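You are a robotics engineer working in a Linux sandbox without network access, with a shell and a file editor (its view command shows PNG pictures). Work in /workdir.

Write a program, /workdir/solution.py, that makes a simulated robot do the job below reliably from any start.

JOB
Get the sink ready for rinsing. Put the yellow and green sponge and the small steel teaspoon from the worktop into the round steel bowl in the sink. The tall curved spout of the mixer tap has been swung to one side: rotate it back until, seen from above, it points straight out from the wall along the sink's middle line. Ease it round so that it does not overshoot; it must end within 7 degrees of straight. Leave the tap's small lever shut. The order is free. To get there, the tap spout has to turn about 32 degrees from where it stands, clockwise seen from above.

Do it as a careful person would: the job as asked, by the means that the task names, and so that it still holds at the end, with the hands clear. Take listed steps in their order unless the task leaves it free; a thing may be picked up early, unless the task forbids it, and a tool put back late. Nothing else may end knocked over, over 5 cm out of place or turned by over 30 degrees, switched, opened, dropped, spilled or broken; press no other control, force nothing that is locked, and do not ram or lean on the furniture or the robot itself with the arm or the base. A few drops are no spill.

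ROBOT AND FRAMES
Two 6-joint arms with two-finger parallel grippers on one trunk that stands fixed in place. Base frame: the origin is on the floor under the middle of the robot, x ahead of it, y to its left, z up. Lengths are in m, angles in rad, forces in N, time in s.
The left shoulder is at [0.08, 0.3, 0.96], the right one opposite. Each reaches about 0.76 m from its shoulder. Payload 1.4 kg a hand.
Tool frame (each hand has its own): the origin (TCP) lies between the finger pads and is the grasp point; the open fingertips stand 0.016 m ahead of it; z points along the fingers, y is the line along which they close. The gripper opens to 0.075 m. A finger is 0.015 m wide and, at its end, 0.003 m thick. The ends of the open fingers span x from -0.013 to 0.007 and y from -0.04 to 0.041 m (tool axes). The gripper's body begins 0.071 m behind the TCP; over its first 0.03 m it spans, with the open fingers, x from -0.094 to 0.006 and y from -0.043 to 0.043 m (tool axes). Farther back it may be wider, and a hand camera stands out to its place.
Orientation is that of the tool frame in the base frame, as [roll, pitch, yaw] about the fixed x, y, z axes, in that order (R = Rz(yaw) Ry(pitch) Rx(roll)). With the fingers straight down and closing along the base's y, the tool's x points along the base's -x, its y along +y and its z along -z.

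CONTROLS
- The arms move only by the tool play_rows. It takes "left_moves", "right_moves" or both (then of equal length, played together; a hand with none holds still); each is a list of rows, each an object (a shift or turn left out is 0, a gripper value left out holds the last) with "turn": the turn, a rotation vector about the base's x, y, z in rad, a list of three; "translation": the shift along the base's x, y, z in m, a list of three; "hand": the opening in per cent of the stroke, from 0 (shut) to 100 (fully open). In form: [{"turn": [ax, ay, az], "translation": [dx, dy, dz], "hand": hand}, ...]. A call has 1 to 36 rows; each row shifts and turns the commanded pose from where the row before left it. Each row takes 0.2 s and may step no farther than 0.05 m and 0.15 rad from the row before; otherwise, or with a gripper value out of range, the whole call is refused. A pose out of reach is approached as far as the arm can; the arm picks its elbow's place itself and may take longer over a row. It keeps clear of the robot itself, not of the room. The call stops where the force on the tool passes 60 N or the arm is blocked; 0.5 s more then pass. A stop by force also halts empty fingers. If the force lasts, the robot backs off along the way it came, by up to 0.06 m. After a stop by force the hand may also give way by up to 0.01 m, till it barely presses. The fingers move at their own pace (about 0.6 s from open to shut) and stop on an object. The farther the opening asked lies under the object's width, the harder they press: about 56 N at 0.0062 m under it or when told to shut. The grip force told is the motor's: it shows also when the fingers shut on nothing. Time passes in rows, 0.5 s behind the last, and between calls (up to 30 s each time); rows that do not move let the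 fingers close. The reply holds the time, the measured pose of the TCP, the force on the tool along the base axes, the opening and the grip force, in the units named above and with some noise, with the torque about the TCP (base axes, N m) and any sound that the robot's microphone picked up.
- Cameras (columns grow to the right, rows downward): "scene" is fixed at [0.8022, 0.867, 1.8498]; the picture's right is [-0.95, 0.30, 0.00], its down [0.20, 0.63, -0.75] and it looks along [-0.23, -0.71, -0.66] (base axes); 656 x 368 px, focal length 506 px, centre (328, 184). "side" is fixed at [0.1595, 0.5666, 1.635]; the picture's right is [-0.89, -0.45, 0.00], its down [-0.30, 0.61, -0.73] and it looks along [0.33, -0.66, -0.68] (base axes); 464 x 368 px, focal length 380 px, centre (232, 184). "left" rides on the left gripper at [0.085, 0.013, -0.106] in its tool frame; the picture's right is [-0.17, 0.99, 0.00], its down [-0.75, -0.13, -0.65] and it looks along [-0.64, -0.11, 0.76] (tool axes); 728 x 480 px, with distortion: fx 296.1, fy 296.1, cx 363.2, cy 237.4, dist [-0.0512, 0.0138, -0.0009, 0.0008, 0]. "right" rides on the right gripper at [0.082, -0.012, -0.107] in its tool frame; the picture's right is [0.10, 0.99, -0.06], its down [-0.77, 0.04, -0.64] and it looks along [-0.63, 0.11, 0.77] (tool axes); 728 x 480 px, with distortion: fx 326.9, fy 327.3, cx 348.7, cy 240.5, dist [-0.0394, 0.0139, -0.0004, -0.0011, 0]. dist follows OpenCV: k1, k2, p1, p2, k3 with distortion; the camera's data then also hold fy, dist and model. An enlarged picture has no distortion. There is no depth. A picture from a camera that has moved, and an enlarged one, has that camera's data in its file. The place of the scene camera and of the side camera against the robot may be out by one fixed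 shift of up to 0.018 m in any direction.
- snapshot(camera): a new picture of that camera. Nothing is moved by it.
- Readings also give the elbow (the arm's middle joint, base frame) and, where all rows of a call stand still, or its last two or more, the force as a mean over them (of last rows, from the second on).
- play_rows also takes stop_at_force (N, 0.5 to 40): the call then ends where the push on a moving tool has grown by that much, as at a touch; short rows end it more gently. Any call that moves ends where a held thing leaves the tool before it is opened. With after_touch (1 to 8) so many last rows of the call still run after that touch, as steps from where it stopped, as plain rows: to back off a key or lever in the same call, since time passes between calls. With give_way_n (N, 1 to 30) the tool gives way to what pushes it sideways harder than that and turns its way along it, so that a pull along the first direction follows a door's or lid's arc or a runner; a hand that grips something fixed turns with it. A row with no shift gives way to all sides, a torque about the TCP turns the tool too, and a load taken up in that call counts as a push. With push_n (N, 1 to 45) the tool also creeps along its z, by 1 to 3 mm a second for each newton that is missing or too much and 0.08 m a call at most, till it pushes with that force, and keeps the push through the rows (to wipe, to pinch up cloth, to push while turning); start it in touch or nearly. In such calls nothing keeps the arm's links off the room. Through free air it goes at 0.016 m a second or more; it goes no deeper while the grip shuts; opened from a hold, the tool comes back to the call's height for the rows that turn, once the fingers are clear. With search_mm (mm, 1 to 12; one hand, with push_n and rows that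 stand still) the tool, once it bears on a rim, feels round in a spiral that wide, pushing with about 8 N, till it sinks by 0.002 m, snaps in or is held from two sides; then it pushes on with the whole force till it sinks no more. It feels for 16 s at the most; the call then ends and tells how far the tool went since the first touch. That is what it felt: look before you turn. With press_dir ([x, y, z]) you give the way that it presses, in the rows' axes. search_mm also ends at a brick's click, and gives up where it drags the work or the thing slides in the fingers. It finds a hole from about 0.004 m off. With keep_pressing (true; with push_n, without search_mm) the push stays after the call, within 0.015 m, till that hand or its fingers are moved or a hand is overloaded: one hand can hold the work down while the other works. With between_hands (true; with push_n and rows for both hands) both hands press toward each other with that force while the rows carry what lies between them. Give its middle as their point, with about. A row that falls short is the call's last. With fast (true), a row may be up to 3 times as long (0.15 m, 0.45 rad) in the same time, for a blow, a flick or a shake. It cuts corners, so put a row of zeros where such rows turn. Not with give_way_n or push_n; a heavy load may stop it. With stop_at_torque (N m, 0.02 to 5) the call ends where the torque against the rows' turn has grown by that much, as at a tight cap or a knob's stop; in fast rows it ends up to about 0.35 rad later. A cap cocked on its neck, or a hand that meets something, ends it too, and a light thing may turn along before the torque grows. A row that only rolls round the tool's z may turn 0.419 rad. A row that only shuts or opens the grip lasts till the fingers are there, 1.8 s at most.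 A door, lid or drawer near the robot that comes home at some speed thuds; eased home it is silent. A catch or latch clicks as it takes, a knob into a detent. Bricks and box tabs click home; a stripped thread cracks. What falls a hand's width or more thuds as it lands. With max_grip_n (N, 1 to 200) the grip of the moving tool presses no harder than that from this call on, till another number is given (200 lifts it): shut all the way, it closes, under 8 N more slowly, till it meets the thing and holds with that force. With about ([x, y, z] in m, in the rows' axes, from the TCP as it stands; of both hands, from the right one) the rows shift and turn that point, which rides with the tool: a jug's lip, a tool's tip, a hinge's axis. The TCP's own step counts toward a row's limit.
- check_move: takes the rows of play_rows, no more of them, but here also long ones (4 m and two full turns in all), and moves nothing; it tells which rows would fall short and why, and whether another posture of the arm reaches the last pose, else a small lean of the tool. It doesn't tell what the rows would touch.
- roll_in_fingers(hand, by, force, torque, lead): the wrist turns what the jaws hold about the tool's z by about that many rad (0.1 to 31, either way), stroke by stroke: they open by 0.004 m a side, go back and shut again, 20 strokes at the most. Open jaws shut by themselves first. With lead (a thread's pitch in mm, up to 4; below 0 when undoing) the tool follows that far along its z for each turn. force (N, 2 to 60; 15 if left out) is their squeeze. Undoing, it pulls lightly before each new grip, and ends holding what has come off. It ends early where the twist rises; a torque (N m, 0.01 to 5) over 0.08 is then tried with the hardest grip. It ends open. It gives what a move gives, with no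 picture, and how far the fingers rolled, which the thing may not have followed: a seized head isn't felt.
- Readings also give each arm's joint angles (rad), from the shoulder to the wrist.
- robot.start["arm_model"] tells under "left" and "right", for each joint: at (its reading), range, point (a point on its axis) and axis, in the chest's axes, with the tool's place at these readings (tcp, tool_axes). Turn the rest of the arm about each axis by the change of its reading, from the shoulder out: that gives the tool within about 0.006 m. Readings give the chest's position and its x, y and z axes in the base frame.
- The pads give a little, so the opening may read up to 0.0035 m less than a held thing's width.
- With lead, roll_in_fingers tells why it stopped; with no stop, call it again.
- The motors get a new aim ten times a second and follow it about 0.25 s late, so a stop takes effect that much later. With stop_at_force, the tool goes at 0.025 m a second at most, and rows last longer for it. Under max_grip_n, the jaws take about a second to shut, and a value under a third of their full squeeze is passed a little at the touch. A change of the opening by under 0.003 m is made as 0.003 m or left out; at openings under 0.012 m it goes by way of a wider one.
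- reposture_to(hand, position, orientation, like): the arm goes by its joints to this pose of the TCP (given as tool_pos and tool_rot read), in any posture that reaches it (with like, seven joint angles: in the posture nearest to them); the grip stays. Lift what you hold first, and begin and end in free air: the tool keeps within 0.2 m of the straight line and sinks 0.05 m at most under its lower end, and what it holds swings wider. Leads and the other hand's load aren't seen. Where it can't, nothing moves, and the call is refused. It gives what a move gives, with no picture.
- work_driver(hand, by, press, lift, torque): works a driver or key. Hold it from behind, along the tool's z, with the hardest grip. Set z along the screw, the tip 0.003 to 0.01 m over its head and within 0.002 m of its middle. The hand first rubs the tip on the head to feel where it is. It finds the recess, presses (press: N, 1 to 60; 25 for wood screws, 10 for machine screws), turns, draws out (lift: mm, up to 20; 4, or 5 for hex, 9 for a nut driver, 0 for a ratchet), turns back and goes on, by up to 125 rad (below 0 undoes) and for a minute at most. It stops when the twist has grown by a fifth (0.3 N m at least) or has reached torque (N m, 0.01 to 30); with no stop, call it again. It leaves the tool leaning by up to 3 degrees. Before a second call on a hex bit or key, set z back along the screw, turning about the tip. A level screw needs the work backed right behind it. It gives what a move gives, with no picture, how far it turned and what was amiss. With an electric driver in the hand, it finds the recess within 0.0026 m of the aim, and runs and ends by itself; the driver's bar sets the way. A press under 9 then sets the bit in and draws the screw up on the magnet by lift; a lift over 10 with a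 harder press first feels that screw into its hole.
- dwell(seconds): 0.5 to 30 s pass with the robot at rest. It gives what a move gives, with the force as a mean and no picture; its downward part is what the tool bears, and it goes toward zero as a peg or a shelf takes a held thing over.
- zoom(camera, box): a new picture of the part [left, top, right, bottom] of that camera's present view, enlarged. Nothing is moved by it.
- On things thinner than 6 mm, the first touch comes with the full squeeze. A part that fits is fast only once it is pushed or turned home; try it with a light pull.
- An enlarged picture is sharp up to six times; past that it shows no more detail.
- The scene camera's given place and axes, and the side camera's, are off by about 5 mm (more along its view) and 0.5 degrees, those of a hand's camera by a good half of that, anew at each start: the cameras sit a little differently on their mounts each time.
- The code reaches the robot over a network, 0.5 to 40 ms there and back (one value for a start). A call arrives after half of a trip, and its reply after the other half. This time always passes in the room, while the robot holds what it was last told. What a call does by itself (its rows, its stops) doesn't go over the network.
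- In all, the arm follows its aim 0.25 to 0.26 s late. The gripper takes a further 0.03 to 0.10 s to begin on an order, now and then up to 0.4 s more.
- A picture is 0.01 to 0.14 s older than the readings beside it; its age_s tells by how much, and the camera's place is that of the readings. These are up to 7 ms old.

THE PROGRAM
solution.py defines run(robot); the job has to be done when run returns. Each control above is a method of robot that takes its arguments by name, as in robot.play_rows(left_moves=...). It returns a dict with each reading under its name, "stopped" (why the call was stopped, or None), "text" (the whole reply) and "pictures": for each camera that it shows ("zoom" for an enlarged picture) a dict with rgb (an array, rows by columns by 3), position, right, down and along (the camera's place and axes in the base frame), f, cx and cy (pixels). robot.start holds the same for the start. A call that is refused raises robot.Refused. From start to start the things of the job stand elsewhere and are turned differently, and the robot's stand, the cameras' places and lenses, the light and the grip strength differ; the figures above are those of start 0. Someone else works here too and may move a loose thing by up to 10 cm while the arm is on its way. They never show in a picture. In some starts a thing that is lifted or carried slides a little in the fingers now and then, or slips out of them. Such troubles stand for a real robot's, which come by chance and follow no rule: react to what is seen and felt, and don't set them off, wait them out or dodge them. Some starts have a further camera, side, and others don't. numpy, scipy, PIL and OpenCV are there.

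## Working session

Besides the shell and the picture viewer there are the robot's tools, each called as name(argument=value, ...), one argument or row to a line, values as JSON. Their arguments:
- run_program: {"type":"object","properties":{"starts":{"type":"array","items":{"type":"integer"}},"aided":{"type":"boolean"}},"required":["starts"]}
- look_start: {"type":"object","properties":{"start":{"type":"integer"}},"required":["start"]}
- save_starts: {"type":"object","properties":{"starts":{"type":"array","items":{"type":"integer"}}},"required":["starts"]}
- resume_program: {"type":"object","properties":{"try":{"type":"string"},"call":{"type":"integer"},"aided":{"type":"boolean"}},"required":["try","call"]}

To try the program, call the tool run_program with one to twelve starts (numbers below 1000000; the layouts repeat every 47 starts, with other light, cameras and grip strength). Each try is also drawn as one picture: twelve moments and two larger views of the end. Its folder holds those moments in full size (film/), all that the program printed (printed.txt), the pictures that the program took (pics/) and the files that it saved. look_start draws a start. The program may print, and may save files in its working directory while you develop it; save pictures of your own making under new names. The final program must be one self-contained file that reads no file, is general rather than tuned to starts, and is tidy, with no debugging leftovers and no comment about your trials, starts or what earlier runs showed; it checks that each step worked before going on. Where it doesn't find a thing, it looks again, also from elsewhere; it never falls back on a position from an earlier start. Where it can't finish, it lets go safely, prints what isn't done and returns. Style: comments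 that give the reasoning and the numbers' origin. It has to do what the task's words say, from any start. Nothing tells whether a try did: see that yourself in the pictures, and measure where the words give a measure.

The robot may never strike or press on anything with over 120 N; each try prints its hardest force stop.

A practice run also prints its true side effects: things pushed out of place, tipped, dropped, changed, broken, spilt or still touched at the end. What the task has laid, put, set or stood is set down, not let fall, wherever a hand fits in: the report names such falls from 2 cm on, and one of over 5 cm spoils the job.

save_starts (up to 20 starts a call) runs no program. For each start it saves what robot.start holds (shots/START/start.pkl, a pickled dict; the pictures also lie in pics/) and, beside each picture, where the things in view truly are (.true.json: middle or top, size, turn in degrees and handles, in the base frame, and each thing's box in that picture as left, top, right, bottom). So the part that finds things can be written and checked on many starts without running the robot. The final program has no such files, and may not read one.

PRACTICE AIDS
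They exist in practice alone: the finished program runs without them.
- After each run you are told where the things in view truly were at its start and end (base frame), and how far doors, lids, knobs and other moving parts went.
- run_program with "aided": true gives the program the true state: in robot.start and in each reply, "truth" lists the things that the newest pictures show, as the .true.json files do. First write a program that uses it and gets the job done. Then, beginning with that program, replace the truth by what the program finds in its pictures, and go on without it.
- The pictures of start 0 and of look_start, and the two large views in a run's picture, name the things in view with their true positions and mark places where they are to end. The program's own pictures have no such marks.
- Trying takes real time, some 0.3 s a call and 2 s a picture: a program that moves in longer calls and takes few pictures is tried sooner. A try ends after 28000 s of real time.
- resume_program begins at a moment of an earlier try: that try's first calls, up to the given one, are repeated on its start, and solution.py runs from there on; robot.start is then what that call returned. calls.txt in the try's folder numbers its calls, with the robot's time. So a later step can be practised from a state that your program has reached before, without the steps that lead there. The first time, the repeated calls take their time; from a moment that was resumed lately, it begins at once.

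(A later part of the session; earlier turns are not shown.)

```bash
cd /workdir && ls . src dev runs && wc -l src/*.py && cat src/a_geometry.py
```

```text
.:
dev
pics
runs
shots
solution.py
src
start0

dev:
__pycache__
a0.txt
a1.txt
b_sink_old.py
build.py
cal0.py
collect.py
common.py
corr.pkl
corr2.pkl
data.py
fake.py
fitmodel.py
fitted.pkl
handviews.pkl
hooks.py
k0.py
kin.py
lg.py
m1.png
m2.png
mk.sh
mont.py
mos0.pkl
mos1.pkl
mos13.pkl
mos15.pkl
mos17.pkl
mos19.pkl
mos2.pkl
mos20.pkl
mos22.pkl
mos23.pkl
mos25.pkl
mos27.pkl
mos4.pkl
mos5.pkl
mos7.pkl
mos8.pkl
o1.py
o2.py
o3.py
o4.py
o5.py
o6.py
o7.py
o8.py
o9.py
par.sh
reg0.py
reg1.py
remos.py
rough.pkl
sinks.pkl
sol.py
summ.py
t.png
t_cal.py
t_plan.py
t_plan2.py
t_sink.py
t_tap.py
t_top.py
tile.py
truecams.pkl

runs:
003_start0
004_start18
005_start0
005_start4
005_start7
005_start8
006_start1
006_start13
006_start15
006_start17
006_start19
006_start2
006_start20
006_start22
006_start23
006_start25
006_start27
006_start5
007_start7
008_start0
009_start0

src:
a_geometry.py
b_sink.py
c_worktop.py
d_calibration.py
e_room.py
f_planner.py
g_arms.py
h_job.py
  266 src/a_geometry.py
  226 src/b_sink.py
  219 src/c_worktop.py
  109 src/d_calibration.py
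  125 src/e_room.py
  256 src/f_planner.py
   96 src/g_arms.py
  294 src/h_job.py
 1591 total
"""Get the sink ready: sponge and teaspoon into the steel bowl, tap spout straight.

The sink is found in the scene camera and fixes a frame for everything else. The
worktop's speckle, seen by the scene camera and by the hand cameras, tells where
the hands truly are. Grips, releases and paths are then searched with a model of
the arms and the room, since much of the work lies at the end of their reach.

Lengths are in m, angles in rad, forces in N.
"""
import copy

import cv2
import numpy as np
from scipy import ndimage
from scipy.optimize import least_squares
from scipy.spatial.transform import Rotation


class Trouble(Exception):
    """A step did not work; the text says which."""


# --------------------------------------------------------------------- geometry

UP = np.array([0.0, 0.0, 1.0])


def turned(vector):
    """Rotation matrices of rotation vectors."""
    vector = np.asarray(vector, float)
    return Rotation.from_rotvec(vector.reshape(-1, 3)).as_matrix().reshape(vector.shape + (3,))


def turn_of(matrix):
    return Rotation.from_matrix(matrix).as_rotvec()


def about(axis, angle):
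    """Rotation matrices about the axis "x", "y" or "z"."""
    return turned(np.asarray(angle, float)[..., None] * np.eye(3)["xyz".index(axis)])


def xyz(*parts):
    return np.stack(np.broadcast_arrays(*parts), -1).astype(float)


def dot(a, b):
    return np.einsum("...i,...i->...", a, b)


def length(vector):
    return np.sqrt(dot(vector, vector))


def unit(vector):
    return vector / np.maximum(length(vector), 1e-12)[..., None]


def flipped(matrix):
    return np.swapaxes(matrix, -1, -2)


def placed(position, axes, points):
    """Points given in a frame (or a stack of frames), in the base frame."""
    return position[..., None, :] + points @ flipped(axes)


def combinations(*values):
    return np.stack(np.meshgrid(*values, indexing="ij"), -1).reshape(-1, len(values))


def chain(corners, step):
    """Points at most a step apart along a polyline."""
    corners = np.asarray(corners, float)
    legs = [np.linspace(a, b, int(length(b - a) / step) + 1, endpoint=False)
            for a, b in zip(corners[:-1], corners[1:])]
    return np.vstack(legs + [corners[-1:]])


def ring(count):
    """Level unit vectors all the way round."""
    angles = np.arange(count) * 2 * np.pi / count
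    return xyz(np.cos(angles), np.sin(angles), 0)


def corner_distance(a, b):
    """Signed distance from a square corner, given the distances outside its two sides."""
    return np.hypot(np.maximum(a, 0), np.maximum(b, 0)) + np.minimum(np.maximum(a, b), 0)


def best_on_grids(score, start, steps, rounds):
    """Maximise score by grids of five values a parameter that halve each round."""
    best, steps = np.asarray(start, float), np.asarray(steps, float)
    offsets = combinations(*[np.arange(-2, 3)] * len(best))
    for halvings in range(rounds):
        tried = best + offsets * steps / 2 ** halvings
        scores = score(tried)
        best = tried[scores.argmax()]
    return best, scores.max()


# --------------------------------------------------------------------- the arms

# Link sizes and joint ranges as robot.start["arm_model"] gives them. The joints here
# are yaw, shoulder, elbow, wrist pitch, wrist swing and roll, signed alike for both
# arms. The forearm is cranked, so the arm is straight at an elbow angle of CRANK.
ROOT = {"left": np.array([0.06, 0.3, 0.96]), "right": np.array([0.06, -0.3, 0.96])}
SHOULDER, UPPER_ARM, FOREARM, CRANK, WRIST = 0.02, 0.264, 0.2522, 0.2402, 0.074
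TCP_FROM_SWING = np.array([0.044, 0.0, 0.1663])
LOWEST = np.array([-1.5, -1.536, CRANK, -1.536, -1.536, -2.059])
HIGHEST = np.array([1.5, 2.059, 3.054, 1.536, 1.536, 2.059])
STROKE, FINGERTIP = 0.075, 0.016


class Posture:
    """Forward kinematics of one set of joint angles or a stack of them."""

    def __init__(self, hand, joints):
        yaw, shoulder, elbow, pitch, swing, roll = np.moveaxis(joints[..., None], -2, 0)
        outward = np.concatenate([np.cos(yaw), np.sin(yaw), 0 * yaw], -1)

        def leaning(angle):
            return np.sin(angle) * outward + np.cos(angle) * UP

        self.shoulder = ROOT[hand] + SHOULDER * outward
        self.elbow = self.shoulder + UPPER_ARM * leaning(shoulder)
        self.wrist = self.elbow + FOREARM * leaning(shoulder + elbow - CRANK)
        self.forearm = leaning(shoulder + elbow)
        link = leaning(shoulder + elbow + pitch)
        self.swing = self.wrist + WRIST * link
        self.swing_axis = leaning(shoulder + elbow + pitch + np.pi / 2)
        z = np.cos(swing) * link + np.sin(swing) * np.cross(UP, outward)
        x = np.cos(roll) * self.swing_axis + np.sin(roll) * np.cross(z, self.swing_axis)
        self.axes = np.stack([x, np.cross(z, x), z], -1)
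        self.tcp = self.swing + self.axes @ TCP_FROM_SWING


def joints_for(hand, tcp, axes):
    """Inverse kinematics, elbow up. Beyond reach the elbow comes out under its range."""
    x, z = axes[..., 0], axes[..., 2]
    swing = tcp - axes @ TCP_FROM_SWING - ROOT[hand]
    yaw = np.arctan2(swing[..., 1], swing[..., 0])
    cos, sin = np.cos(yaw), np.sin(yaw)
    link = np.arctan2(cos * z[..., 0] + sin * z[..., 1], z[..., 2]) % (2 * np.pi)
    out = length(swing[..., :2]) - SHOULDER - WRIST * np.sin(link)
    up = swing[..., 2] - WRIST * np.cos(link)
    stretch = (out ** 2 + up ** 2 - UPPER_ARM ** 2 - FOREARM ** 2) / (2 * UPPER_ARM * FOREARM)
    bend = np.arccos(np.clip(stretch, -1, 1))
    shoulder = np.arctan2(out, up) - np.arctan2(FOREARM * np.sin(bend),
                                                UPPER_ARM + FOREARM * np.cos(bend))
    swing_axis = xyz(np.cos(link) * cos, np.cos(link) * sin, -np.sin(link))
    roll = np.arctan2((np.cross(z, swing_axis) * x).sum(-1), (swing_axis * x).sum(-1))
    return xyz(yaw, shoulder, CRANK + bend - np.sqrt(2 * np.maximum(stretch - 1, 0)),
               link - shoulder - bend - CRANK,
               np.arcsin(np.clip(cos * z[..., 1] - sin * z[..., 0], -1, 1)), roll)


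def slack(joints):
    """How far the joint nearest to an end of its range is from it."""
    return np.minimum(joints - LOWEST, HIGHEST - joints).min(-1)


def pointing(heading, tilt, lean=0.0):
    """Tool axes: fingers down, tilted toward a heading, then leant about that heading."""
    return about("z", heading) @ about("x", lean) @ about("y", np.pi - np.asarray(tilt))


# ---------------------------------------------------------------------- cameras

class View:
    """A picture with its camera. The columns of axes are right, down and along."""

    def __init__(self, picture):
        self.rgb = np.asarray(picture["rgb"], np.uint8)
        self.position = np.array(picture["position"], float)
        left, _, right = np.linalg.svd(xyz(picture["right"], picture["down"], picture["along"]))
        self.axes = left @ right
        self.focal = np.array([picture["f"], picture.get("fy", picture["f"])], float)
        # The given centre counts from the picture's corner, OpenCV from a pixel's middle.
        self.centre = np.array([picture["cx"], picture["cy"]], float) - 0.5
        if picture.get("dist") is not None:
            self.rgb = cv2.undistort(self.rgb, self.matrix(), np.array(picture["dist"], float))

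    def matrix(self):
        return np.vstack([np.column_stack([np.diag(self.focal), self.centre]), UP])

    def posed(self, position, axes):
        view = copy.copy(self)
        view.position, view.axes = position, axes
        return view

    def pixels(self, points):
        seen = (points - self.position) @ self.axes
        slopes = seen[..., :2] / np.maximum(seen[..., 2:], 1e-4)
        return np.clip(slopes, -3, 3) * self.focal + self.centre

    def shows(self, points):
        pixels = self.pixels(points)
        return ((pixels >= 1) & (pixels <= np.array(self.rgb.shape[1::-1]) - 2)).all(-1)

    def sample(self, points, image=None):
        """The picture (or an image of its size) at a 2-D array of points; 0 outside."""
        return lookup(self.rgb if image is None else image, self.pixels(points))

    def from_above(self, corner, shape, cell, height=0.0):
        """The picture laid on a level plane, rows along x and columns along y; 0 outside."""
        plane = np.column_stack([[0, cell, 0], [cell, 0, 0], xyz(*corner, height) - self.position])
        warp = self.matrix() @ self.axes.T @ plane
        top = cv2.warpPerspective(self.rgb, warp, tuple(int(size) for size in shape[::-1]),
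                                  flags=cv2.INTER_LINEAR | cv2.WARP_INVERSE_MAP)
        rows, columns = np.ogrid[:shape[0], :shape[1]]
        top[warp[2, 0] * columns + warp[2, 1] * rows + warp[2, 2] <= 0] = 0
        return top

    def cast(self, points, height):
        """Where the sight lines through the points meet a level plane."""
        rays = points - self.position
        return self.position + rays * (height - self.position[2]) / np.minimum(rays[..., 2:], -1e-4)

    def pixels_per_metre(self, point):
        return self.focal[0] / length(point - self.position)


def traced(view, points, tangents):
    """Where pieces of a line appear in a view, and which way they run there."""
    pixels = view.pixels(points)
    return pixels, unit(view.pixels(points + 0.001 * tangents) - pixels)


def stitched(whole, tiles):
    """One sharp view from enlarged pictures, each matched to the whole one's exposure."""
    def corners(tile):
        return (np.array([[0, 0], tile.rgb.shape[1::-1]]) - tile.centre) / tile.focal

    view = copy.copy(tiles[0])
    slopes = np.vstack([corners(tile) for tile in tiles])
    view.centre = -slopes.min(0) * view.focal
    width, height = (np.ptp(slopes, axis=0) * view.focal).astype(int)
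    view.rgb = np.zeros((height, width, 3), np.uint8)
    for tile in tiles:
        x, y = np.linspace(*corners(tile), 60)[1:-1].T
        probes = tile.position + xyz(x[None], y[:, None], 1) @ tile.axes.T
        ratios = (blurred(whole.sample(probes), 1) + 1) / (blurred(tile.sample(probes), 1) + 1)
        gain = np.median(ratios[whole.shows(probes)], 0)
        size = view.focal / tile.focal
        cv2.warpAffine(np.clip(tile.rgb * gain + 0.5, 1, 255).astype(np.uint8),
                       np.column_stack([np.diag(size), view.centre - size * tile.centre]),
                       (width, height), view.rgb, cv2.INTER_CUBIC, cv2.BORDER_TRANSPARENT)
    return view


def lookup(image, pixels):
    return cv2.remap(image, pixels.astype(np.float32), None, cv2.INTER_LINEAR)


def blurred(image, sigma):
    return cv2.GaussianBlur(np.asarray(image, np.float32), (0, 0), sigma)


def brightness(rgb):
    """Logarithmic, so contrast is the same in any light; the 12 keeps dark grain down."""
    return np.log(rgb.mean(-1, dtype=np.float32) + 12)


def gradient(image):
    return np.dstack([cv2.Sobel(image, cv2.CV_32F, 1, 0), cv2.Sobel(image, cv2.CV_32F, 0, 1)]) / 8
```

```bash
cd /workdir && cat src/b_sink.py
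```

```text
# ------------------------------------------------------- sink, bowl and tap spout

# The sink's frame: origin on the worktop under the tap's axis, x toward the wall, y to
# the left. The sizes were measured in rectified pictures, for a 0.9 m high worktop. The
# whole kitchen may be some percent larger or smaller, so the frame has a scale as well.
# All finding is done in this frame, where the worktop is the plane z = 0.
WORKTOP_HEIGHT, WALL, FRONT_EDGE, SIDE_WALL = 0.9, 0.0705, -0.5415, -0.92
BASIN = (-0.2313, 0.1822, 0.2268, 0.045)      # middle in x, half sizes, corner radius
SINK_RIM = (-0.201, 0.25, 0.266, 0.018)
RIM_HEIGHT, BASIN_FLOOR = 0.002, -0.1675
# The bowl's wall as (radius, height over the basin's floor), from its middle to its lip.
BOWL_WALL = np.array([[0.0, 0.003], [0.055, 0.003], [0.087, 0.034], [0.107, 0.073],
                      [0.119, 0.1235], [0.1277, 0.124]])
# The spout: a riser, a half circle, and a short piece that points down.
SPOUT_REACH, SPOUT_BEND, SPOUT_MOUTH, SPOUT_RADIUS = 0.187, 0.2524, 0.2, 0.011


class Sink:
    """The place of the sink's frame in the base frame."""

    def __init__(self, x, y, height, yaw, scale):
        self.numbers = np.array([x, y, height, yaw, scale])
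        self.origin, self.axes, self.scale = self.numbers[:3], about("z", yaw), scale

    def to_base(self, points):
        return self.origin + self.scale * np.asarray(points, float) @ self.axes.T

    def from_base(self, points):
        return (points - self.origin) @ self.axes / self.scale


def sink_under(given, fitted):
    """The Sink that takes a camera's fitted pose to the one given in the base frame."""
    yaw = turn_of(given.axes @ fitted.axes.T)[2]
    scale = given.position[2] / (WORKTOP_HEIGHT + fitted.position[2])
    return Sink(*given.position - scale * about("z", yaw) @ fitted.position, yaw, scale)


def outside_of(shape, points):
    """Signed distance from a rounded rectangle, seen from above."""
    middle, half_x, half_y, radius = shape
    return corner_distance(np.abs(points[..., 0] - middle) - half_x + radius,
                           np.abs(points[..., 1]) - half_y + radius) - radius


def sink_edges():
    """Points and normals, 3 cm apart, on the straight edges of worktop, basin and rim."""
    lines = [[(x, -0.6, 0), (x, 0.3, 0)] for x in (WALL, FRONT_EDGE)]
    for (middle, half_x, half_y, radius), z in ((BASIN, 0), (SINK_RIM, RIM_HEIGHT)):
        for side in (-1, 1):
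            lines.append([(middle + side * half_x, end * (half_y - radius), z) for end in (-1, 1)])
            lines.append([(middle + end * (half_x - radius), side * half_y, z) for end in (-1, 1)])
    points = [chain(line, 0.03) for line in lines]
    normals = [np.tile(np.cross(UP, unit(row[-1] - row[0])), (len(row), 1)) for row in points]
    return np.vstack(points), np.vstack(normals)


def search_sink(view):
    """The view, roughly posed in the sink's frame: the sink's edges are slid over a top
    view of the room at every turn and size."""
    cell, reach = 0.006, 165
    ground = xyz(np.arange(-0.7, 2.2, cell)[None], np.arange(-1.8, 2.1, cell)[:, None],
                 WORKTOP_HEIGHT)
    slope = gradient(blurred(view.sample(ground, blurred(brightness(view.rgb), 0.8)), 0.7))
    slope *= ndimage.binary_erosion(view.shows(ground), iterations=4)[..., None]
    # An edge counts by its direction: a faint one (2 % a cell) nearly as much as a glaring one.
    slope /= np.sqrt((slope ** 2).sum(-1, keepdims=True) + 0.02 ** 2)
    points, normals = sink_edges()
    rows, columns = np.array(ground.shape[:2]) - 2 * reach
    most, sink = -np.inf, None
    for yaw in np.radians(np.arange(-60, 61, 1.5)):
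        axes = about("z", yaw).astype(np.float32)
        across_x = blurred((slope @ axes[:2, 0]) ** 4 - (slope @ axes[:2, 1]) ** 4, 0.7)
        for scale in np.arange(0.86, 1.2, 0.025):
            votes = np.zeros((rows, columns), np.float32)
            cells = np.rint(scale * points @ axes.T / cell).astype(int) + reach
            for (column, row, _), normal in zip(cells, normals):
                count = np.add if abs(normal[0]) > 0.5 else np.subtract
                count(votes, across_x[row:row + rows, column:column + columns], out=votes)
            _, top, _, (column, row) = cv2.minMaxLoc(votes)
            if top > most:
                most, sink = top, Sink(*ground[row + reach, column + reach], yaw, scale)
    return view.posed(sink.from_base(view.position), sink.axes.T @ view.axes)


def edge_profiles(view, image, points, normals, tangents, offsets):
    """The step in brightness across each edge piece at each offset; 0 where it is unseen."""
    strips = ((points[:, None] + normals[:, None] * offsets[:, None])[:, :, None]
              + tangents[:, None, None] * np.linspace(-0.014, 0.014, 29)[:, None])
    values = view.sample(strips.reshape(len(points), -1, 3), image).reshape(strips.shape[:3])
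    seen = ndimage.minimum_filter1d(values.min(2), 13, axis=1) > brightness(np.full(3, 0.5))
    # The mean along the edge cancels the worktop's speckle.
    return seen * np.abs(ndimage.gaussian_filter1d(values.mean(2), 1.5, axis=1, order=1))


def fit_camera(view):
    """A roughly posed, sharp view, posed exactly; and the share of edges that then agree."""
    image = brightness(view.rgb)
    points, normals = sink_edges()
    tangents = np.cross(normals, UP)

    # Wall, rim and basin run side by side, 2 to 4 cm apart: first sort out which is which.
    step = 0.0005
    offsets = np.arange(-0.12, 0.12, step)
    steps = edge_profiles(view, image, points, normals, tangents, offsets)
    votes = ndimage.gaussian_filter1d(ndimage.maximum_filter1d(steps / (steps + 0.02), 7), 2)
    shifts = combinations(*[np.arange(-0.04, 0.04, 0.002)] * 2, [0])
    most, rough = -np.inf, None
    for yaw, scale in combinations(np.arange(-0.03, 0.03, 0.004), np.arange(0.93, 1.07, 0.005)):
        moved = ((scale * points @ about("z", yaw).T - points) * normals).sum(-1)
        cells = np.rint((moved + shifts @ normals.T - offsets[0]) / step).astype(int)
        scores = votes[np.arange(len(points)), cells].sum(-1)
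        if scores.max() > most:
            most, rough = scores.max(), Sink(*shifts[scores.argmax()], yaw, scale)
    level = view = view.posed(rough.from_base(view.position), rough.axes.T @ view.axes)

    # The tap's riser joins in, since it pins the frame where the spout is measured.
    side = unit(np.cross(UP, view.position))
    for sign in (-1, 1):
        riser = xyz(0, 0, np.arange(0.11, SPOUT_BEND - 0.01, 0.015)) + sign * SPOUT_RADIUS * side
        points, normals, tangents = (np.vstack([old, new + 0 * riser]) for old, new in
                                     ((points, riser), (normals, side), (tangents, UP)))

    def posed(change):
        turn = turned(change[3:])
        return level.posed(turn @ level.position + change[:3], turn @ level.axes)

    change = np.zeros(6)
    for reach in (0.007, 0.005, 0.003, 0.003):
        offsets = np.arange(-reach, reach, 0.0003)
        steps = edge_profiles(view, image, points, normals, tangents, offsets)
        seen = steps.min(1) > 0
        found = view.pixels(points + normals * offsets[steps.argmax(1), None])
        _, along = traced(view, points, tangents)
        across = along[:, ::-1] * [1, -1] / view.pixels_per_metre(points)[:, None]

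        def misses(guess):
            # A tilt of 0.5 degrees, the camera's stated error, weighs as a miss of 0.4 mm.
            gaps = ((posed(guess).pixels(points) - found) * across).sum(-1)
            return np.r_[gaps[seen], 0.045 * guess[3:5]]

        fit = least_squares(misses, change, loss="cauchy", f_scale=reach / 4, gtol=None)
        change, view = fit.x, posed(fit.x)
    return view, np.sum(np.abs(fit.fun) < 0.001) / max(seen.sum(), 60)


def edge_field(view, near, smoothing):
    """Edge directions, blurred over some metres at a point. 4 % contrast counts half."""
    sigma = max(smoothing * view.pixels_per_metre(near), 0.7)
    slope = gradient(blurred(brightness(view.rgb), sigma))
    return slope / np.sqrt((slope ** 2).sum(-1, keepdims=True) + (0.016 / sigma) ** 2)


def edge_along(field, pixels, along):
    """+1 where an edge of the picture runs along the given way, -1 where it crosses it."""
    slope = lookup(field, pixels)
    return (slope ** 2).sum(-1) - 2 * (slope * along).sum(-1) ** 2


def find_bowl(view):
    """The middle of the bowl's foot, from the ring of its lip; None if there is none."""
    spokes = ring(120)
    around = np.cross(UP, spokes)
    (inner, _), (outer, lip) = BOWL_WALL[-2:]

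    def scorer(smoothing):
        field = edge_field(view, xyz(BASIN[0], 0, 0), smoothing)

        def score(places):
            middles = xyz(*places.T, BASIN_FLOOR + lip)[:, None]
            return sum(edge_along(field, *traced(view, middles + radius * spokes, around)).mean(1)
                       for radius in (inner, outer)) / 2
        return score

    places = combinations(np.arange(-0.33, -0.13, 0.003), np.arange(-0.14, 0.14, 0.003))
    place, support = best_on_grids(scorer(0.001), places[scorer(0.002)(places).argmax()],
                                   [0.0015, 0.0015], 2)
    return xyz(*place, BASIN_FLOOR) if support > 0.2 else None


def spout_line(angles):
    """Middle points and tangents of the spout for swing angles, anticlockwise from straight."""
    radius, bow = SPOUT_REACH / 2, np.linspace(0, np.pi, 50)
    points = np.vstack([
        xyz(0, 0, np.arange(0.1, SPOUT_BEND, 0.006)),
        xyz(radius * (np.cos(bow) - 1), 0, SPOUT_BEND + radius * np.sin(bow)),
        xyz(-SPOUT_REACH, 0, np.linspace(SPOUT_BEND, SPOUT_MOUTH, 10)[1:])])
    swung = flipped(about("z", angles))
    return points @ swung, unit(np.gradient(points, axis=0)) @ swung


def spout_support(view, angles, doubt):
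    """How much of the spout's outline a view shows at each angle, as a share of the whole.

    The outline may shift by doubt (m) in the picture, which takes up the camera's error.
    """
    near = xyz(-SPOUT_REACH / 2, 0, SPOUT_BEND)
    field, zoom = edge_field(view, near, 0.001), view.pixels_per_metre(near)
    line, tangents = spout_line(angles)
    across = SPOUT_RADIUS * unit(np.cross(tangents, line - view.position))
    # Seen end on, the tube covers itself; a piece of the picture may count only once.
    middles = view.pixels(line) / (zoom * SPOUT_RADIUS)
    shares = 0.04 / np.exp(-length(middles[:, None] - middles[:, :, None]) ** 2).sum(-1)
    # Chrome mirrors the room in streaks along the tube, so edges inside the outline speak
    # for it too, and edges just outside against it.
    parts = [(line + side * lane * across, tangents, weight * shares) for side in (-1, 1)
             for lane, weight in ((0.3, 0.08), (0.7, 0.12), (1, 0.3), (1.4, -0.15))]
    # The mouth's edge is the only mark across the tube.
    facing = unit((view.position - line[:, -1:]) * [1, 1, 0])
    spokes = np.concatenate([facing @ about("z", turn) for turn in np.linspace(-1, 1, 7)], 1)
    parts.append((line[:, -1:] + SPOUT_RADIUS * spokes, np.cross(UP, spokes),
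                  np.full(spokes.shape[:2], 0.01)))
    points, tangents, weights = (np.concatenate(part, 1) for part in zip(*parts))
    pixels, along = traced(view, points, tangents)
    shifts = combinations(*[np.linspace(-doubt, doubt, 2 * round(doubt / 0.0015) + 1)] * 2)
    # An edge that the picture does not show counts a little against an angle.
    return np.max([(weights * (edge_along(field, pixels + zoom * shift, along) - 0.1)).sum(-1)
                   for shift in shifts], 0)


def find_spout(views):
    """The spout's angle from pairs of a view and its doubt; None if it is not seen."""
    angles = np.radians(np.arange(-62, 62, 0.5))
    supports = np.array([spout_support(view, angles, doubt) for view, doubt in views])
    best = supports.sum(0).argmax()
    return angles[best] if supports[:, best].max() > 0.12 else None
```

```bash
cd /workdir && cat src/c_worktop.py src/d_calibration.py
```

```text
# ------------------------------------------------- the worktop, sponge and teaspoon

# Top views cover the worktop with 0.6 mm cells, about a quarter of a speck's size.
CELL, CORNER, TOP_SHAPE = 0.0006, np.array([FRONT_EDGE, SIDE_WALL]), (1020, 2300)
SPONGE_SIZE, SPOON_SIZE = np.array([0.0895, 0.06, 0.031]), np.array([0.137, 0.028, 0.014])
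# The teaspoon as it lies, x toward its bowl: the handle as (x, height, half width), and
# the bowl's rim as (x of its middle, height, half length, half width).
SPOON_HANDLE = np.array([[-0.068, 0.0025, 0.003], [-0.056, 0.002, 0.0047], [-0.02, 0.0075, 0.0037],
                         [0.01, 0.013, 0.0025], [0.023, 0.0125, 0.0022]])
SPOON_BOWL = (0.046, 0.0115, 0.0225, 0.014)


def top_cells(points):
    """Column and row of points in a top view."""
    return ((points[..., :2] - CORNER) / CELL)[..., ::-1]


def top_points(rows, columns):
    return xyz(CORNER[0] + CELL * rows, CORNER[1] + CELL * columns, 0)


SPECKLED = outside_of(SINK_RIM, top_points(*np.indices(TOP_SHAPE, sparse=True))) > 0


def opened(mask, size):
    disc = cv2.getStructuringElement(cv2.MORPH_ELLIPSE, (size, size))
    return cv2.morphologyEx(mask.astype(np.uint8), cv2.MORPH_OPEN, disc) > 0


def tint(rgb):
    """Logarithms of red and of blue over green: the same in light and in shade."""
    levels = np.log(blurred(rgb, 1.5) + 4)
    return levels[..., ::2] - levels[..., 1:2]


class Top:
    """A view laid flat on the worktop, with the cells where it shows bare speckle."""

    def __init__(self, view):
        self.view = view
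        rgb = view.from_above(CORNER, TOP_SHAPE, CELL)
        self.seen = cv2.erode(rgb.max(-1), np.ones((9, 9))) > 0
        self.level = brightness(rgb)
        self.speckle = blurred(self.level, 1) - blurred(self.level, 8)
        self.slope = gradient(blurred(self.level, 1.2))
        # Speckle changes in every direction, an edge in one only: take the weakest.
        xx, xy, yy = (blurred(self.slope[..., i] * self.slope[..., j], 5)
                      for i, j in ((0, 0), (0, 1), (1, 1)))
        grain = np.sqrt(np.maximum((xx + yy) / 2 - np.hypot((xx - yy) / 2, xy), 0))
        rough = opened(self.seen & SPECKLED & (grain > 0.006), 31)
        if not rough.any():
            rough = np.ones(TOP_SHAPE, bool)
        self.grain = max(float(np.median(grain[rough])), 0.006)
        self.tint = tint(rgb)
        self.cast = np.median(self.tint[rough], 0)
        self.tint -= self.cast
        # Print on labels is grainy too, but coloured, harsher, or under 2 cm across.
        self.bare = opened(self.seen & SPECKLED & (length(blurred(self.tint, 3)) < 0.3)
                           & (grain > 0.42 * self.grain) & (grain < 2.2 * self.grain), 31)

    def pixels(self, points):
        return top_cells(self.view.cast(points, 0.0))

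    def shows_bare(self, points):
        """Whether the sight lines through a 2-D array of points end on bare worktop."""
        return lookup(self.bare.view(np.uint8), self.pixels(points)) > 0


class Lying:
    """A thing on the worktop: the middle of its footprint, and axes with x along it."""

    def __init__(self, name, place, yaw, size):
        self.name, self.size = name, np.array(size)
        self.position, self.axes = xyz(*place, 0), about("z", yaw)

    def moved(self, position, axes):
        thing = copy.copy(self)
        thing.position, thing.axes = position, axes
        return thing


def sponge_colours(tints):
    """Masks of the scourer's green and the foam's yellow; orange has far more red."""
    red, blue = tints[..., 0], tints[..., 1]
    return ((red < -0.2) & (blue < -0.1),
            (blue < -0.3) & (red >= -0.2) & (red < -0.36 * blue) & (red < 0.3))


def find_sponge(top):
    """The sponge on whichever face it lies, or None.

    A block's outline, laid once at the height of its foot and once at that of its top,
    overlaps itself in just its footprint, from wherever it is seen.
    """
    cell, best, least = 0.001, None, 0.4
    corner = CORNER - [0.05, 0]
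    shape = (np.array(TOP_SHAPE) * CELL / cell).astype(int)

    def colours(height):
        return sponge_colours(tint(top.view.from_above(corner, shape, cell, height)) - top.cast)

    def outline(green, yellow):
        # The colours bleed about a cell beyond the sponge.
        return ndimage.binary_erosion(~opened(~(green | yellow), 5))

    green, yellow = colours(0.0)
    foot = outline(green, yellow)
    for size, rarity in ((SPONGE_SIZE, 0), (SPONGE_SIZE[[0, 2, 1]], 0.15)):
        upper_green, upper_yellow = colours(size[2])
        footprints = (foot & outline(upper_green, upper_yellow)).astype(np.uint8)
        for contour in cv2.findContours(footprints, cv2.RETR_EXTERNAL, cv2.CHAIN_APPROX_NONE)[0]:
            area = cv2.contourArea(contour) * cell ** 2 / (0.95 * size[0] * size[1])
            if not 0.5 < area < 1.5:
                continue
            corners = corner + cell * cv2.boxPoints(cv2.minAreaRect(contour))[:, ::-1]
            sides = np.array(sorted(np.diff(corners[:3], axis=0), key=length, reverse=True))
            inside = cv2.fillPoly(np.zeros(shape, np.uint8), [contour], 1) > 0
            # The soap bottle has the same green, but no yellow.
            plain = (yellow | upper_yellow)[inside].mean() < 0.03
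            misfit = (np.abs(length(sides) / size[:2] - 1).sum() + abs(area - 1)
                      + rarity + 0.2 * plain)
            if misfit < least:
                best = Lying("sponge", corners.mean(0), np.arctan2(*sides[0, ::-1]), size)
                least = misfit
    return best


def smooth_bars(top, allowed):
    """Places and headings of the bars, as large as a spoon's handle, that are the smoothest
    along their length compared with the speckle on both sides of them."""
    def halved(image):
        return cv2.resize(image, None, fx=0.5, fy=0.5, interpolation=cv2.INTER_AREA)

    x, y = 2 * CELL * np.mgrid[-25:26, -25:26]
    best = headings = np.zeros(np.array(TOP_SHAPE) // 2, np.float32)
    for heading in np.radians(np.arange(0, 180, 4), dtype=np.float32):
        cos, sin = np.cos(heading), np.sin(heading)
        change = np.minimum(np.abs(top.slope[..., 1] * cos + top.slope[..., 0] * sin) / top.grain, 1)
        bar = (np.abs(x * cos + y * sin) < 0.028) * np.exp(-((y * cos - x * sin) / 0.0018) ** 2)
        inside, beside = (cv2.filter2D(halved(image), -1, bar / bar.sum())
                          for image in (change, change * top.bare))
        flank = np.rint(0.012 / (2 * CELL) * np.array([-sin, cos])).astype(int)
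        contrast = np.minimum(np.roll(beside, flank, (0, 1)), np.roll(beside, -flank, (0, 1))) - inside
        headings, best = np.where(contrast > best, heading, headings), np.maximum(best, contrast)
    best = best * allowed[::2, ::2]
    for _ in range(12):
        _, contrast, _, (column, row) = cv2.minMaxLoc(best)
        if contrast > 0.15:
            yield top_points(2 * row + 0.5, 2 * column + 0.5), float(headings[row, column])
        cv2.circle(best, (column, row), 25, 0, -1)


def spoon_likeness(top, poses):
    """How much a view looks like the spoon at each pose (x, y, yaw); about 0.9 for the spoon."""
    places, axes = xyz(*poses.T[:2], 0), about("z", poses[:, 2])

    def slopes(points, tangents):
        """The picture's slope along and across the tangents, in units of the speckle's."""
        pixels, along = traced(top, placed(places, axes, points), tangents @ flipped(axes))
        slope = lookup(top.slope, pixels) / top.grain
        return dot(slope, along), dot(slope, along[..., ::-1] * [1, -1])

    def roughness(points, tangents):
        return np.minimum(np.abs(slopes(points, tangents)[0]), 1).mean(-1)

    def edge(points, tangents):
        along, across = slopes(points, tangents)
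        return ((across ** 2 - along ** 2) / (across ** 2 + along ** 2 + 1)).mean(-1)

    def levels(points):
        return lookup(top.level, top.pixels(placed(places, axes, points)))

    def lanes(y):
        return np.vstack([xyz(x, y, z), xyz(x, -y, z)])

    x = np.arange(-0.063, 0.019, 0.0015)
    z, half = (np.interp(x, SPOON_HANDLE[:, 0], SPOON_HANDLE[:, i]) for i in (1, 2))
    lengthwise = np.tile(unit(np.gradient(xyz(x, 0, z), axis=0)), (2, 1))
    middle, radii = xyz(SPOON_BOWL[0], 0, SPOON_BOWL[1]), xyz(*SPOON_BOWL[2:], 0)
    spokes = ring(60)
    hollow = levels(np.vstack([middle + share * radii * spokes[::2] for share in (0.3, 0.55, 0.8)]))
    surround = spokes * [0.088, 0.032, 0]
    worktop = np.median(levels(surround), -1)
    beyond_end = combinations(np.arange(-0.086, -0.07, 0.0015), [-0.002, 0, 0.002], [0])
    shape = (roughness(lanes(half + 0.006), lengthwise) - roughness(lanes(0.4 * half), lengthwise)
             + 0.4 * edge(lanes(half), lengthwise)
             + 0.6 * edge(middle + radii * spokes, unit(radii * np.cross(UP, spokes)))
             - 0.4 * np.maximum(0.7 - roughness(beyond_end, lengthwise[:1]), 0))
    # The kettle's cord and the soap's nozzle have a like shape. But the spoon lies amid bare
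    # worktop, is about as bright as that, and its hollow mirrors both lamps and shade.
    doubts = (0.6 * (1 - top.shows_bare(placed(places, axes, surround)).mean(-1))
              + 1.2 * np.maximum(np.median(levels(lanes(0.4 * half)), -1) - worktop - 0.25, 0)
              + 0.4 * np.maximum(np.abs(np.median(hollow, -1) - worktop) - 0.3, 0)
              + 1.5 * np.maximum(0.2 - hollow.std(-1), 0))
    return shape - doubts


def find_spoon(top):
    """The teaspoon, right of the sink or before it, or None."""
    def score(poses):
        return spoon_likeness(top, poses)

    allowed = top.seen & SPECKLED & (length(blurred(top.tint, 4)) < 0.3)
    allowed[:, int(top_cells(xyz(0, 0.2, 0))[0]):] = False
    best, most = None, 0.5
    for bar, heading in smooth_bars(top, allowed):
        # The handle slopes, so an oblique view turns it by up to 0.3 rad. Either end may be the bowl.
        turns = heading + np.arange(-0.3, 0.31, 0.04)
        ahead, aside, yaw = combinations(np.arange(0, 0.046, 0.003), [-0.002, 0, 0.002],
                                         np.r_[turns, turns + np.pi]).T
        places = placed(top.view.cast(bar, 0.007), about("z", yaw), xyz(ahead, aside, 0)[:, None])
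        poses = np.column_stack([places[:, 0, :2], yaw])
        pose, likeness = best_on_grids(score, poses[score(poses).argmax()], [0.0015, 0.0015, 0.02], 2)
        if likeness > most:
            best, most = Lying("teaspoon", pose[:2], pose[2], SPOON_SIZE), likeness
    return best


FINDERS = {"sponge": find_sponge, "teaspoon": find_spoon}
# ------------------------------------------------------- where the hands truly are

def match_speckle(reference, view, search, least):
    """Points of the worktop and the pixels where a view shows them, found by sliding 3 cm
    patches of it over the reference by up to search cells."""
    half = 24
    rgb = view.from_above(CORNER, TOP_SHAPE, CELL)
    level = brightness(rgb)
    speckle = blurred(level, 1) - blurred(level, 8)
    padded = np.pad(np.clip(reference.speckle, -0.3, 0.3), search)
    cells = combinations(*(np.arange(half, size - half, half) for size in TOP_SHAPE))
    spots = top_points(*cells.T)
    # Specks 2 to 3 mm across need 0.3 pixels a millimetre, foreshortening included.
    detail = view.pixels_per_metre(spots) * unit(view.position - spots)[:, 2]
    points, pixels = [], []
    for index in np.flatnonzero((detail > 300) & view.shows(spots)):
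        row, column = cells[index]
        patch = np.s_[row - half:row + half, column - half:column + half]
        if np.median(np.abs(speckle[patch])) < 0.012 or rgb[patch].max(-1).min() == 0:
            continue
        window = padded[row - half:row + half + 2 * search, column - half:column + half + 2 * search]
        likeness = cv2.matchTemplate(window, speckle[patch], cv2.TM_CCOEFF_NORMED)
        _, best, _, (x, y) = cv2.minMaxLoc(likeness)
        if best > least and 0 < min(x, y) and max(x, y) < 2 * search:
            before, peak, after = xyz(likeness[y - 1:y + 2, x], likeness[y, x - 1:x + 2])
            between = (before - after) / np.minimum(2 * (before - 2 * peak + after), -1e-6)
            points.append(top_points(*cells[index] + [y, x] + between - search))
            pixels.append(view.pixels(spots[index]))
    return np.array(points), np.array(pixels)


def pose_on_speckle(reference, view, doubt):
    """The view posed by the speckle, and the covariance of its shift and turn; or None."""
    given = view

    def posed(change):
        return given.posed(given.position + change[:3], turned(change[3:]) @ given.axes)

    change = np.zeros(6)
    # A wrong pose warps the patches, so the first round has to accept a poorer likeness.
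    for search, least, tolerance in ((int(doubt / CELL), 0.42, 0.002), (14, 0.5, 0.0015),
                                     (5, 0.55, 0.001)):
        points, pixels = match_speckle(reference, view, search, least)
        if len(points) < 15:
            return None
        _, agree = cv2.findHomography(pixels, points[:, :2].copy(), cv2.RANSAC, tolerance,
                                      maxIters=20000)
        if agree is None or agree.sum() < 15:
            return None
        points, pixels = points[agree[:, 0] > 0], pixels[agree[:, 0] > 0]
        # The weak pull toward the given pose (3 cm, 0.1 rad) steadies a narrow set of points.
        fit = least_squares(lambda guess: np.r_[(posed(guess).pixels(points) - pixels).ravel(),
                                                guess[:3] / 0.03, guess[3:] / 0.1], change)
        change, view = fit.x, posed(fit.x)
    return view, np.linalg.inv(fit.jac.T @ fit.jac) * 0.5 ** 2


class Calibration:
    """Where the sink stands, and by how much each arm's readings are off.

    The fingertips lie several degrees from where they are read, and nearly all of that
    is a fixed offset in each joint. Each hand picture that is posed on the speckle is
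    one measurement of those offsets, of the camera's mount and of the sink's place.
    """
    # Expected errors: six joints, then the hand camera's shift and turn on its mount.
    ARM_SPREAD = np.r_[np.radians([0.7, 0.7, 0.7, 3, 1.5, 2.5]), [0.002] * 3, [0.005] * 3]
    # What fixed offsets leave unexplained in one picture: play, sag, and the top view's warp.
    PLAY = np.diag([0.001] * 3 + [0.004] * 3) ** 2

    def __init__(self, given, fitted):
        self.given, self.fitted = given, fitted
        self.sink = self.first_sink = sink_under(given, fitted)
        self.errors = {hand: np.zeros(12) for hand in ROOT}
        self.sightings = []

    def knows(self, hand):
        return sum(sighting[0] == hand for sighting in self.sightings)

    @staticmethod
    def camera(sink, errors, hand, read, mount):
        posture = Posture(hand, read + errors[:6])
        return (sink.from_base(posture.tcp + posture.axes @ (mount[0] + errors[6:9])),
                sink.axes.T @ posture.axes @ turned(errors[9:]) @ mount[1])

    def add(self, hand, read, mount, view, covariance):
        weights = np.linalg.inv(np.linalg.cholesky(covariance + self.PLAY))
        sightings = self.sightings + [(hand, read, mount, view.position, view.axes, weights)]

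        def unpacked(guess):
            return Sink(*guess[:5]), dict(zip(ROOT, guess[5:].reshape(2, 12) * self.ARM_SPREAD))

        def misses(guess):
            sink, errors = unpacked(guess)
            # The scene camera is good to 8 mm and 0.4 degrees; the robot stands within 1 cm.
            rows = [guess[5:], (sink.to_base(self.fitted.position) - self.given.position) / 0.008,
                    [(guess[3] - self.first_sink.numbers[3]) / 0.007,
                     (guess[2] - WORKTOP_HEIGHT * sink.scale) / 0.008]]
            for arm, joints, bracket, position, axes, weight in sightings:
                place, frame = self.camera(sink, errors[arm], arm, joints, bracket)
                rows.append(weight @ np.r_[place - position, turn_of(frame @ axes.T)])
            return np.concatenate(rows)

        start = np.r_[self.sink.numbers, np.ravel(list(self.errors.values()) / self.ARM_SPREAD)]
        fit = least_squares(misses, start, x_scale="jac")
        self.last = fit.fun[-6:]
        # A picture six times its expected error off was matched wrongly, or taken in motion.
        if length(fit.fun[-6:]) < 6:
            self.sightings = sightings
            self.sink, self.errors = unpacked(fit.x)
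```

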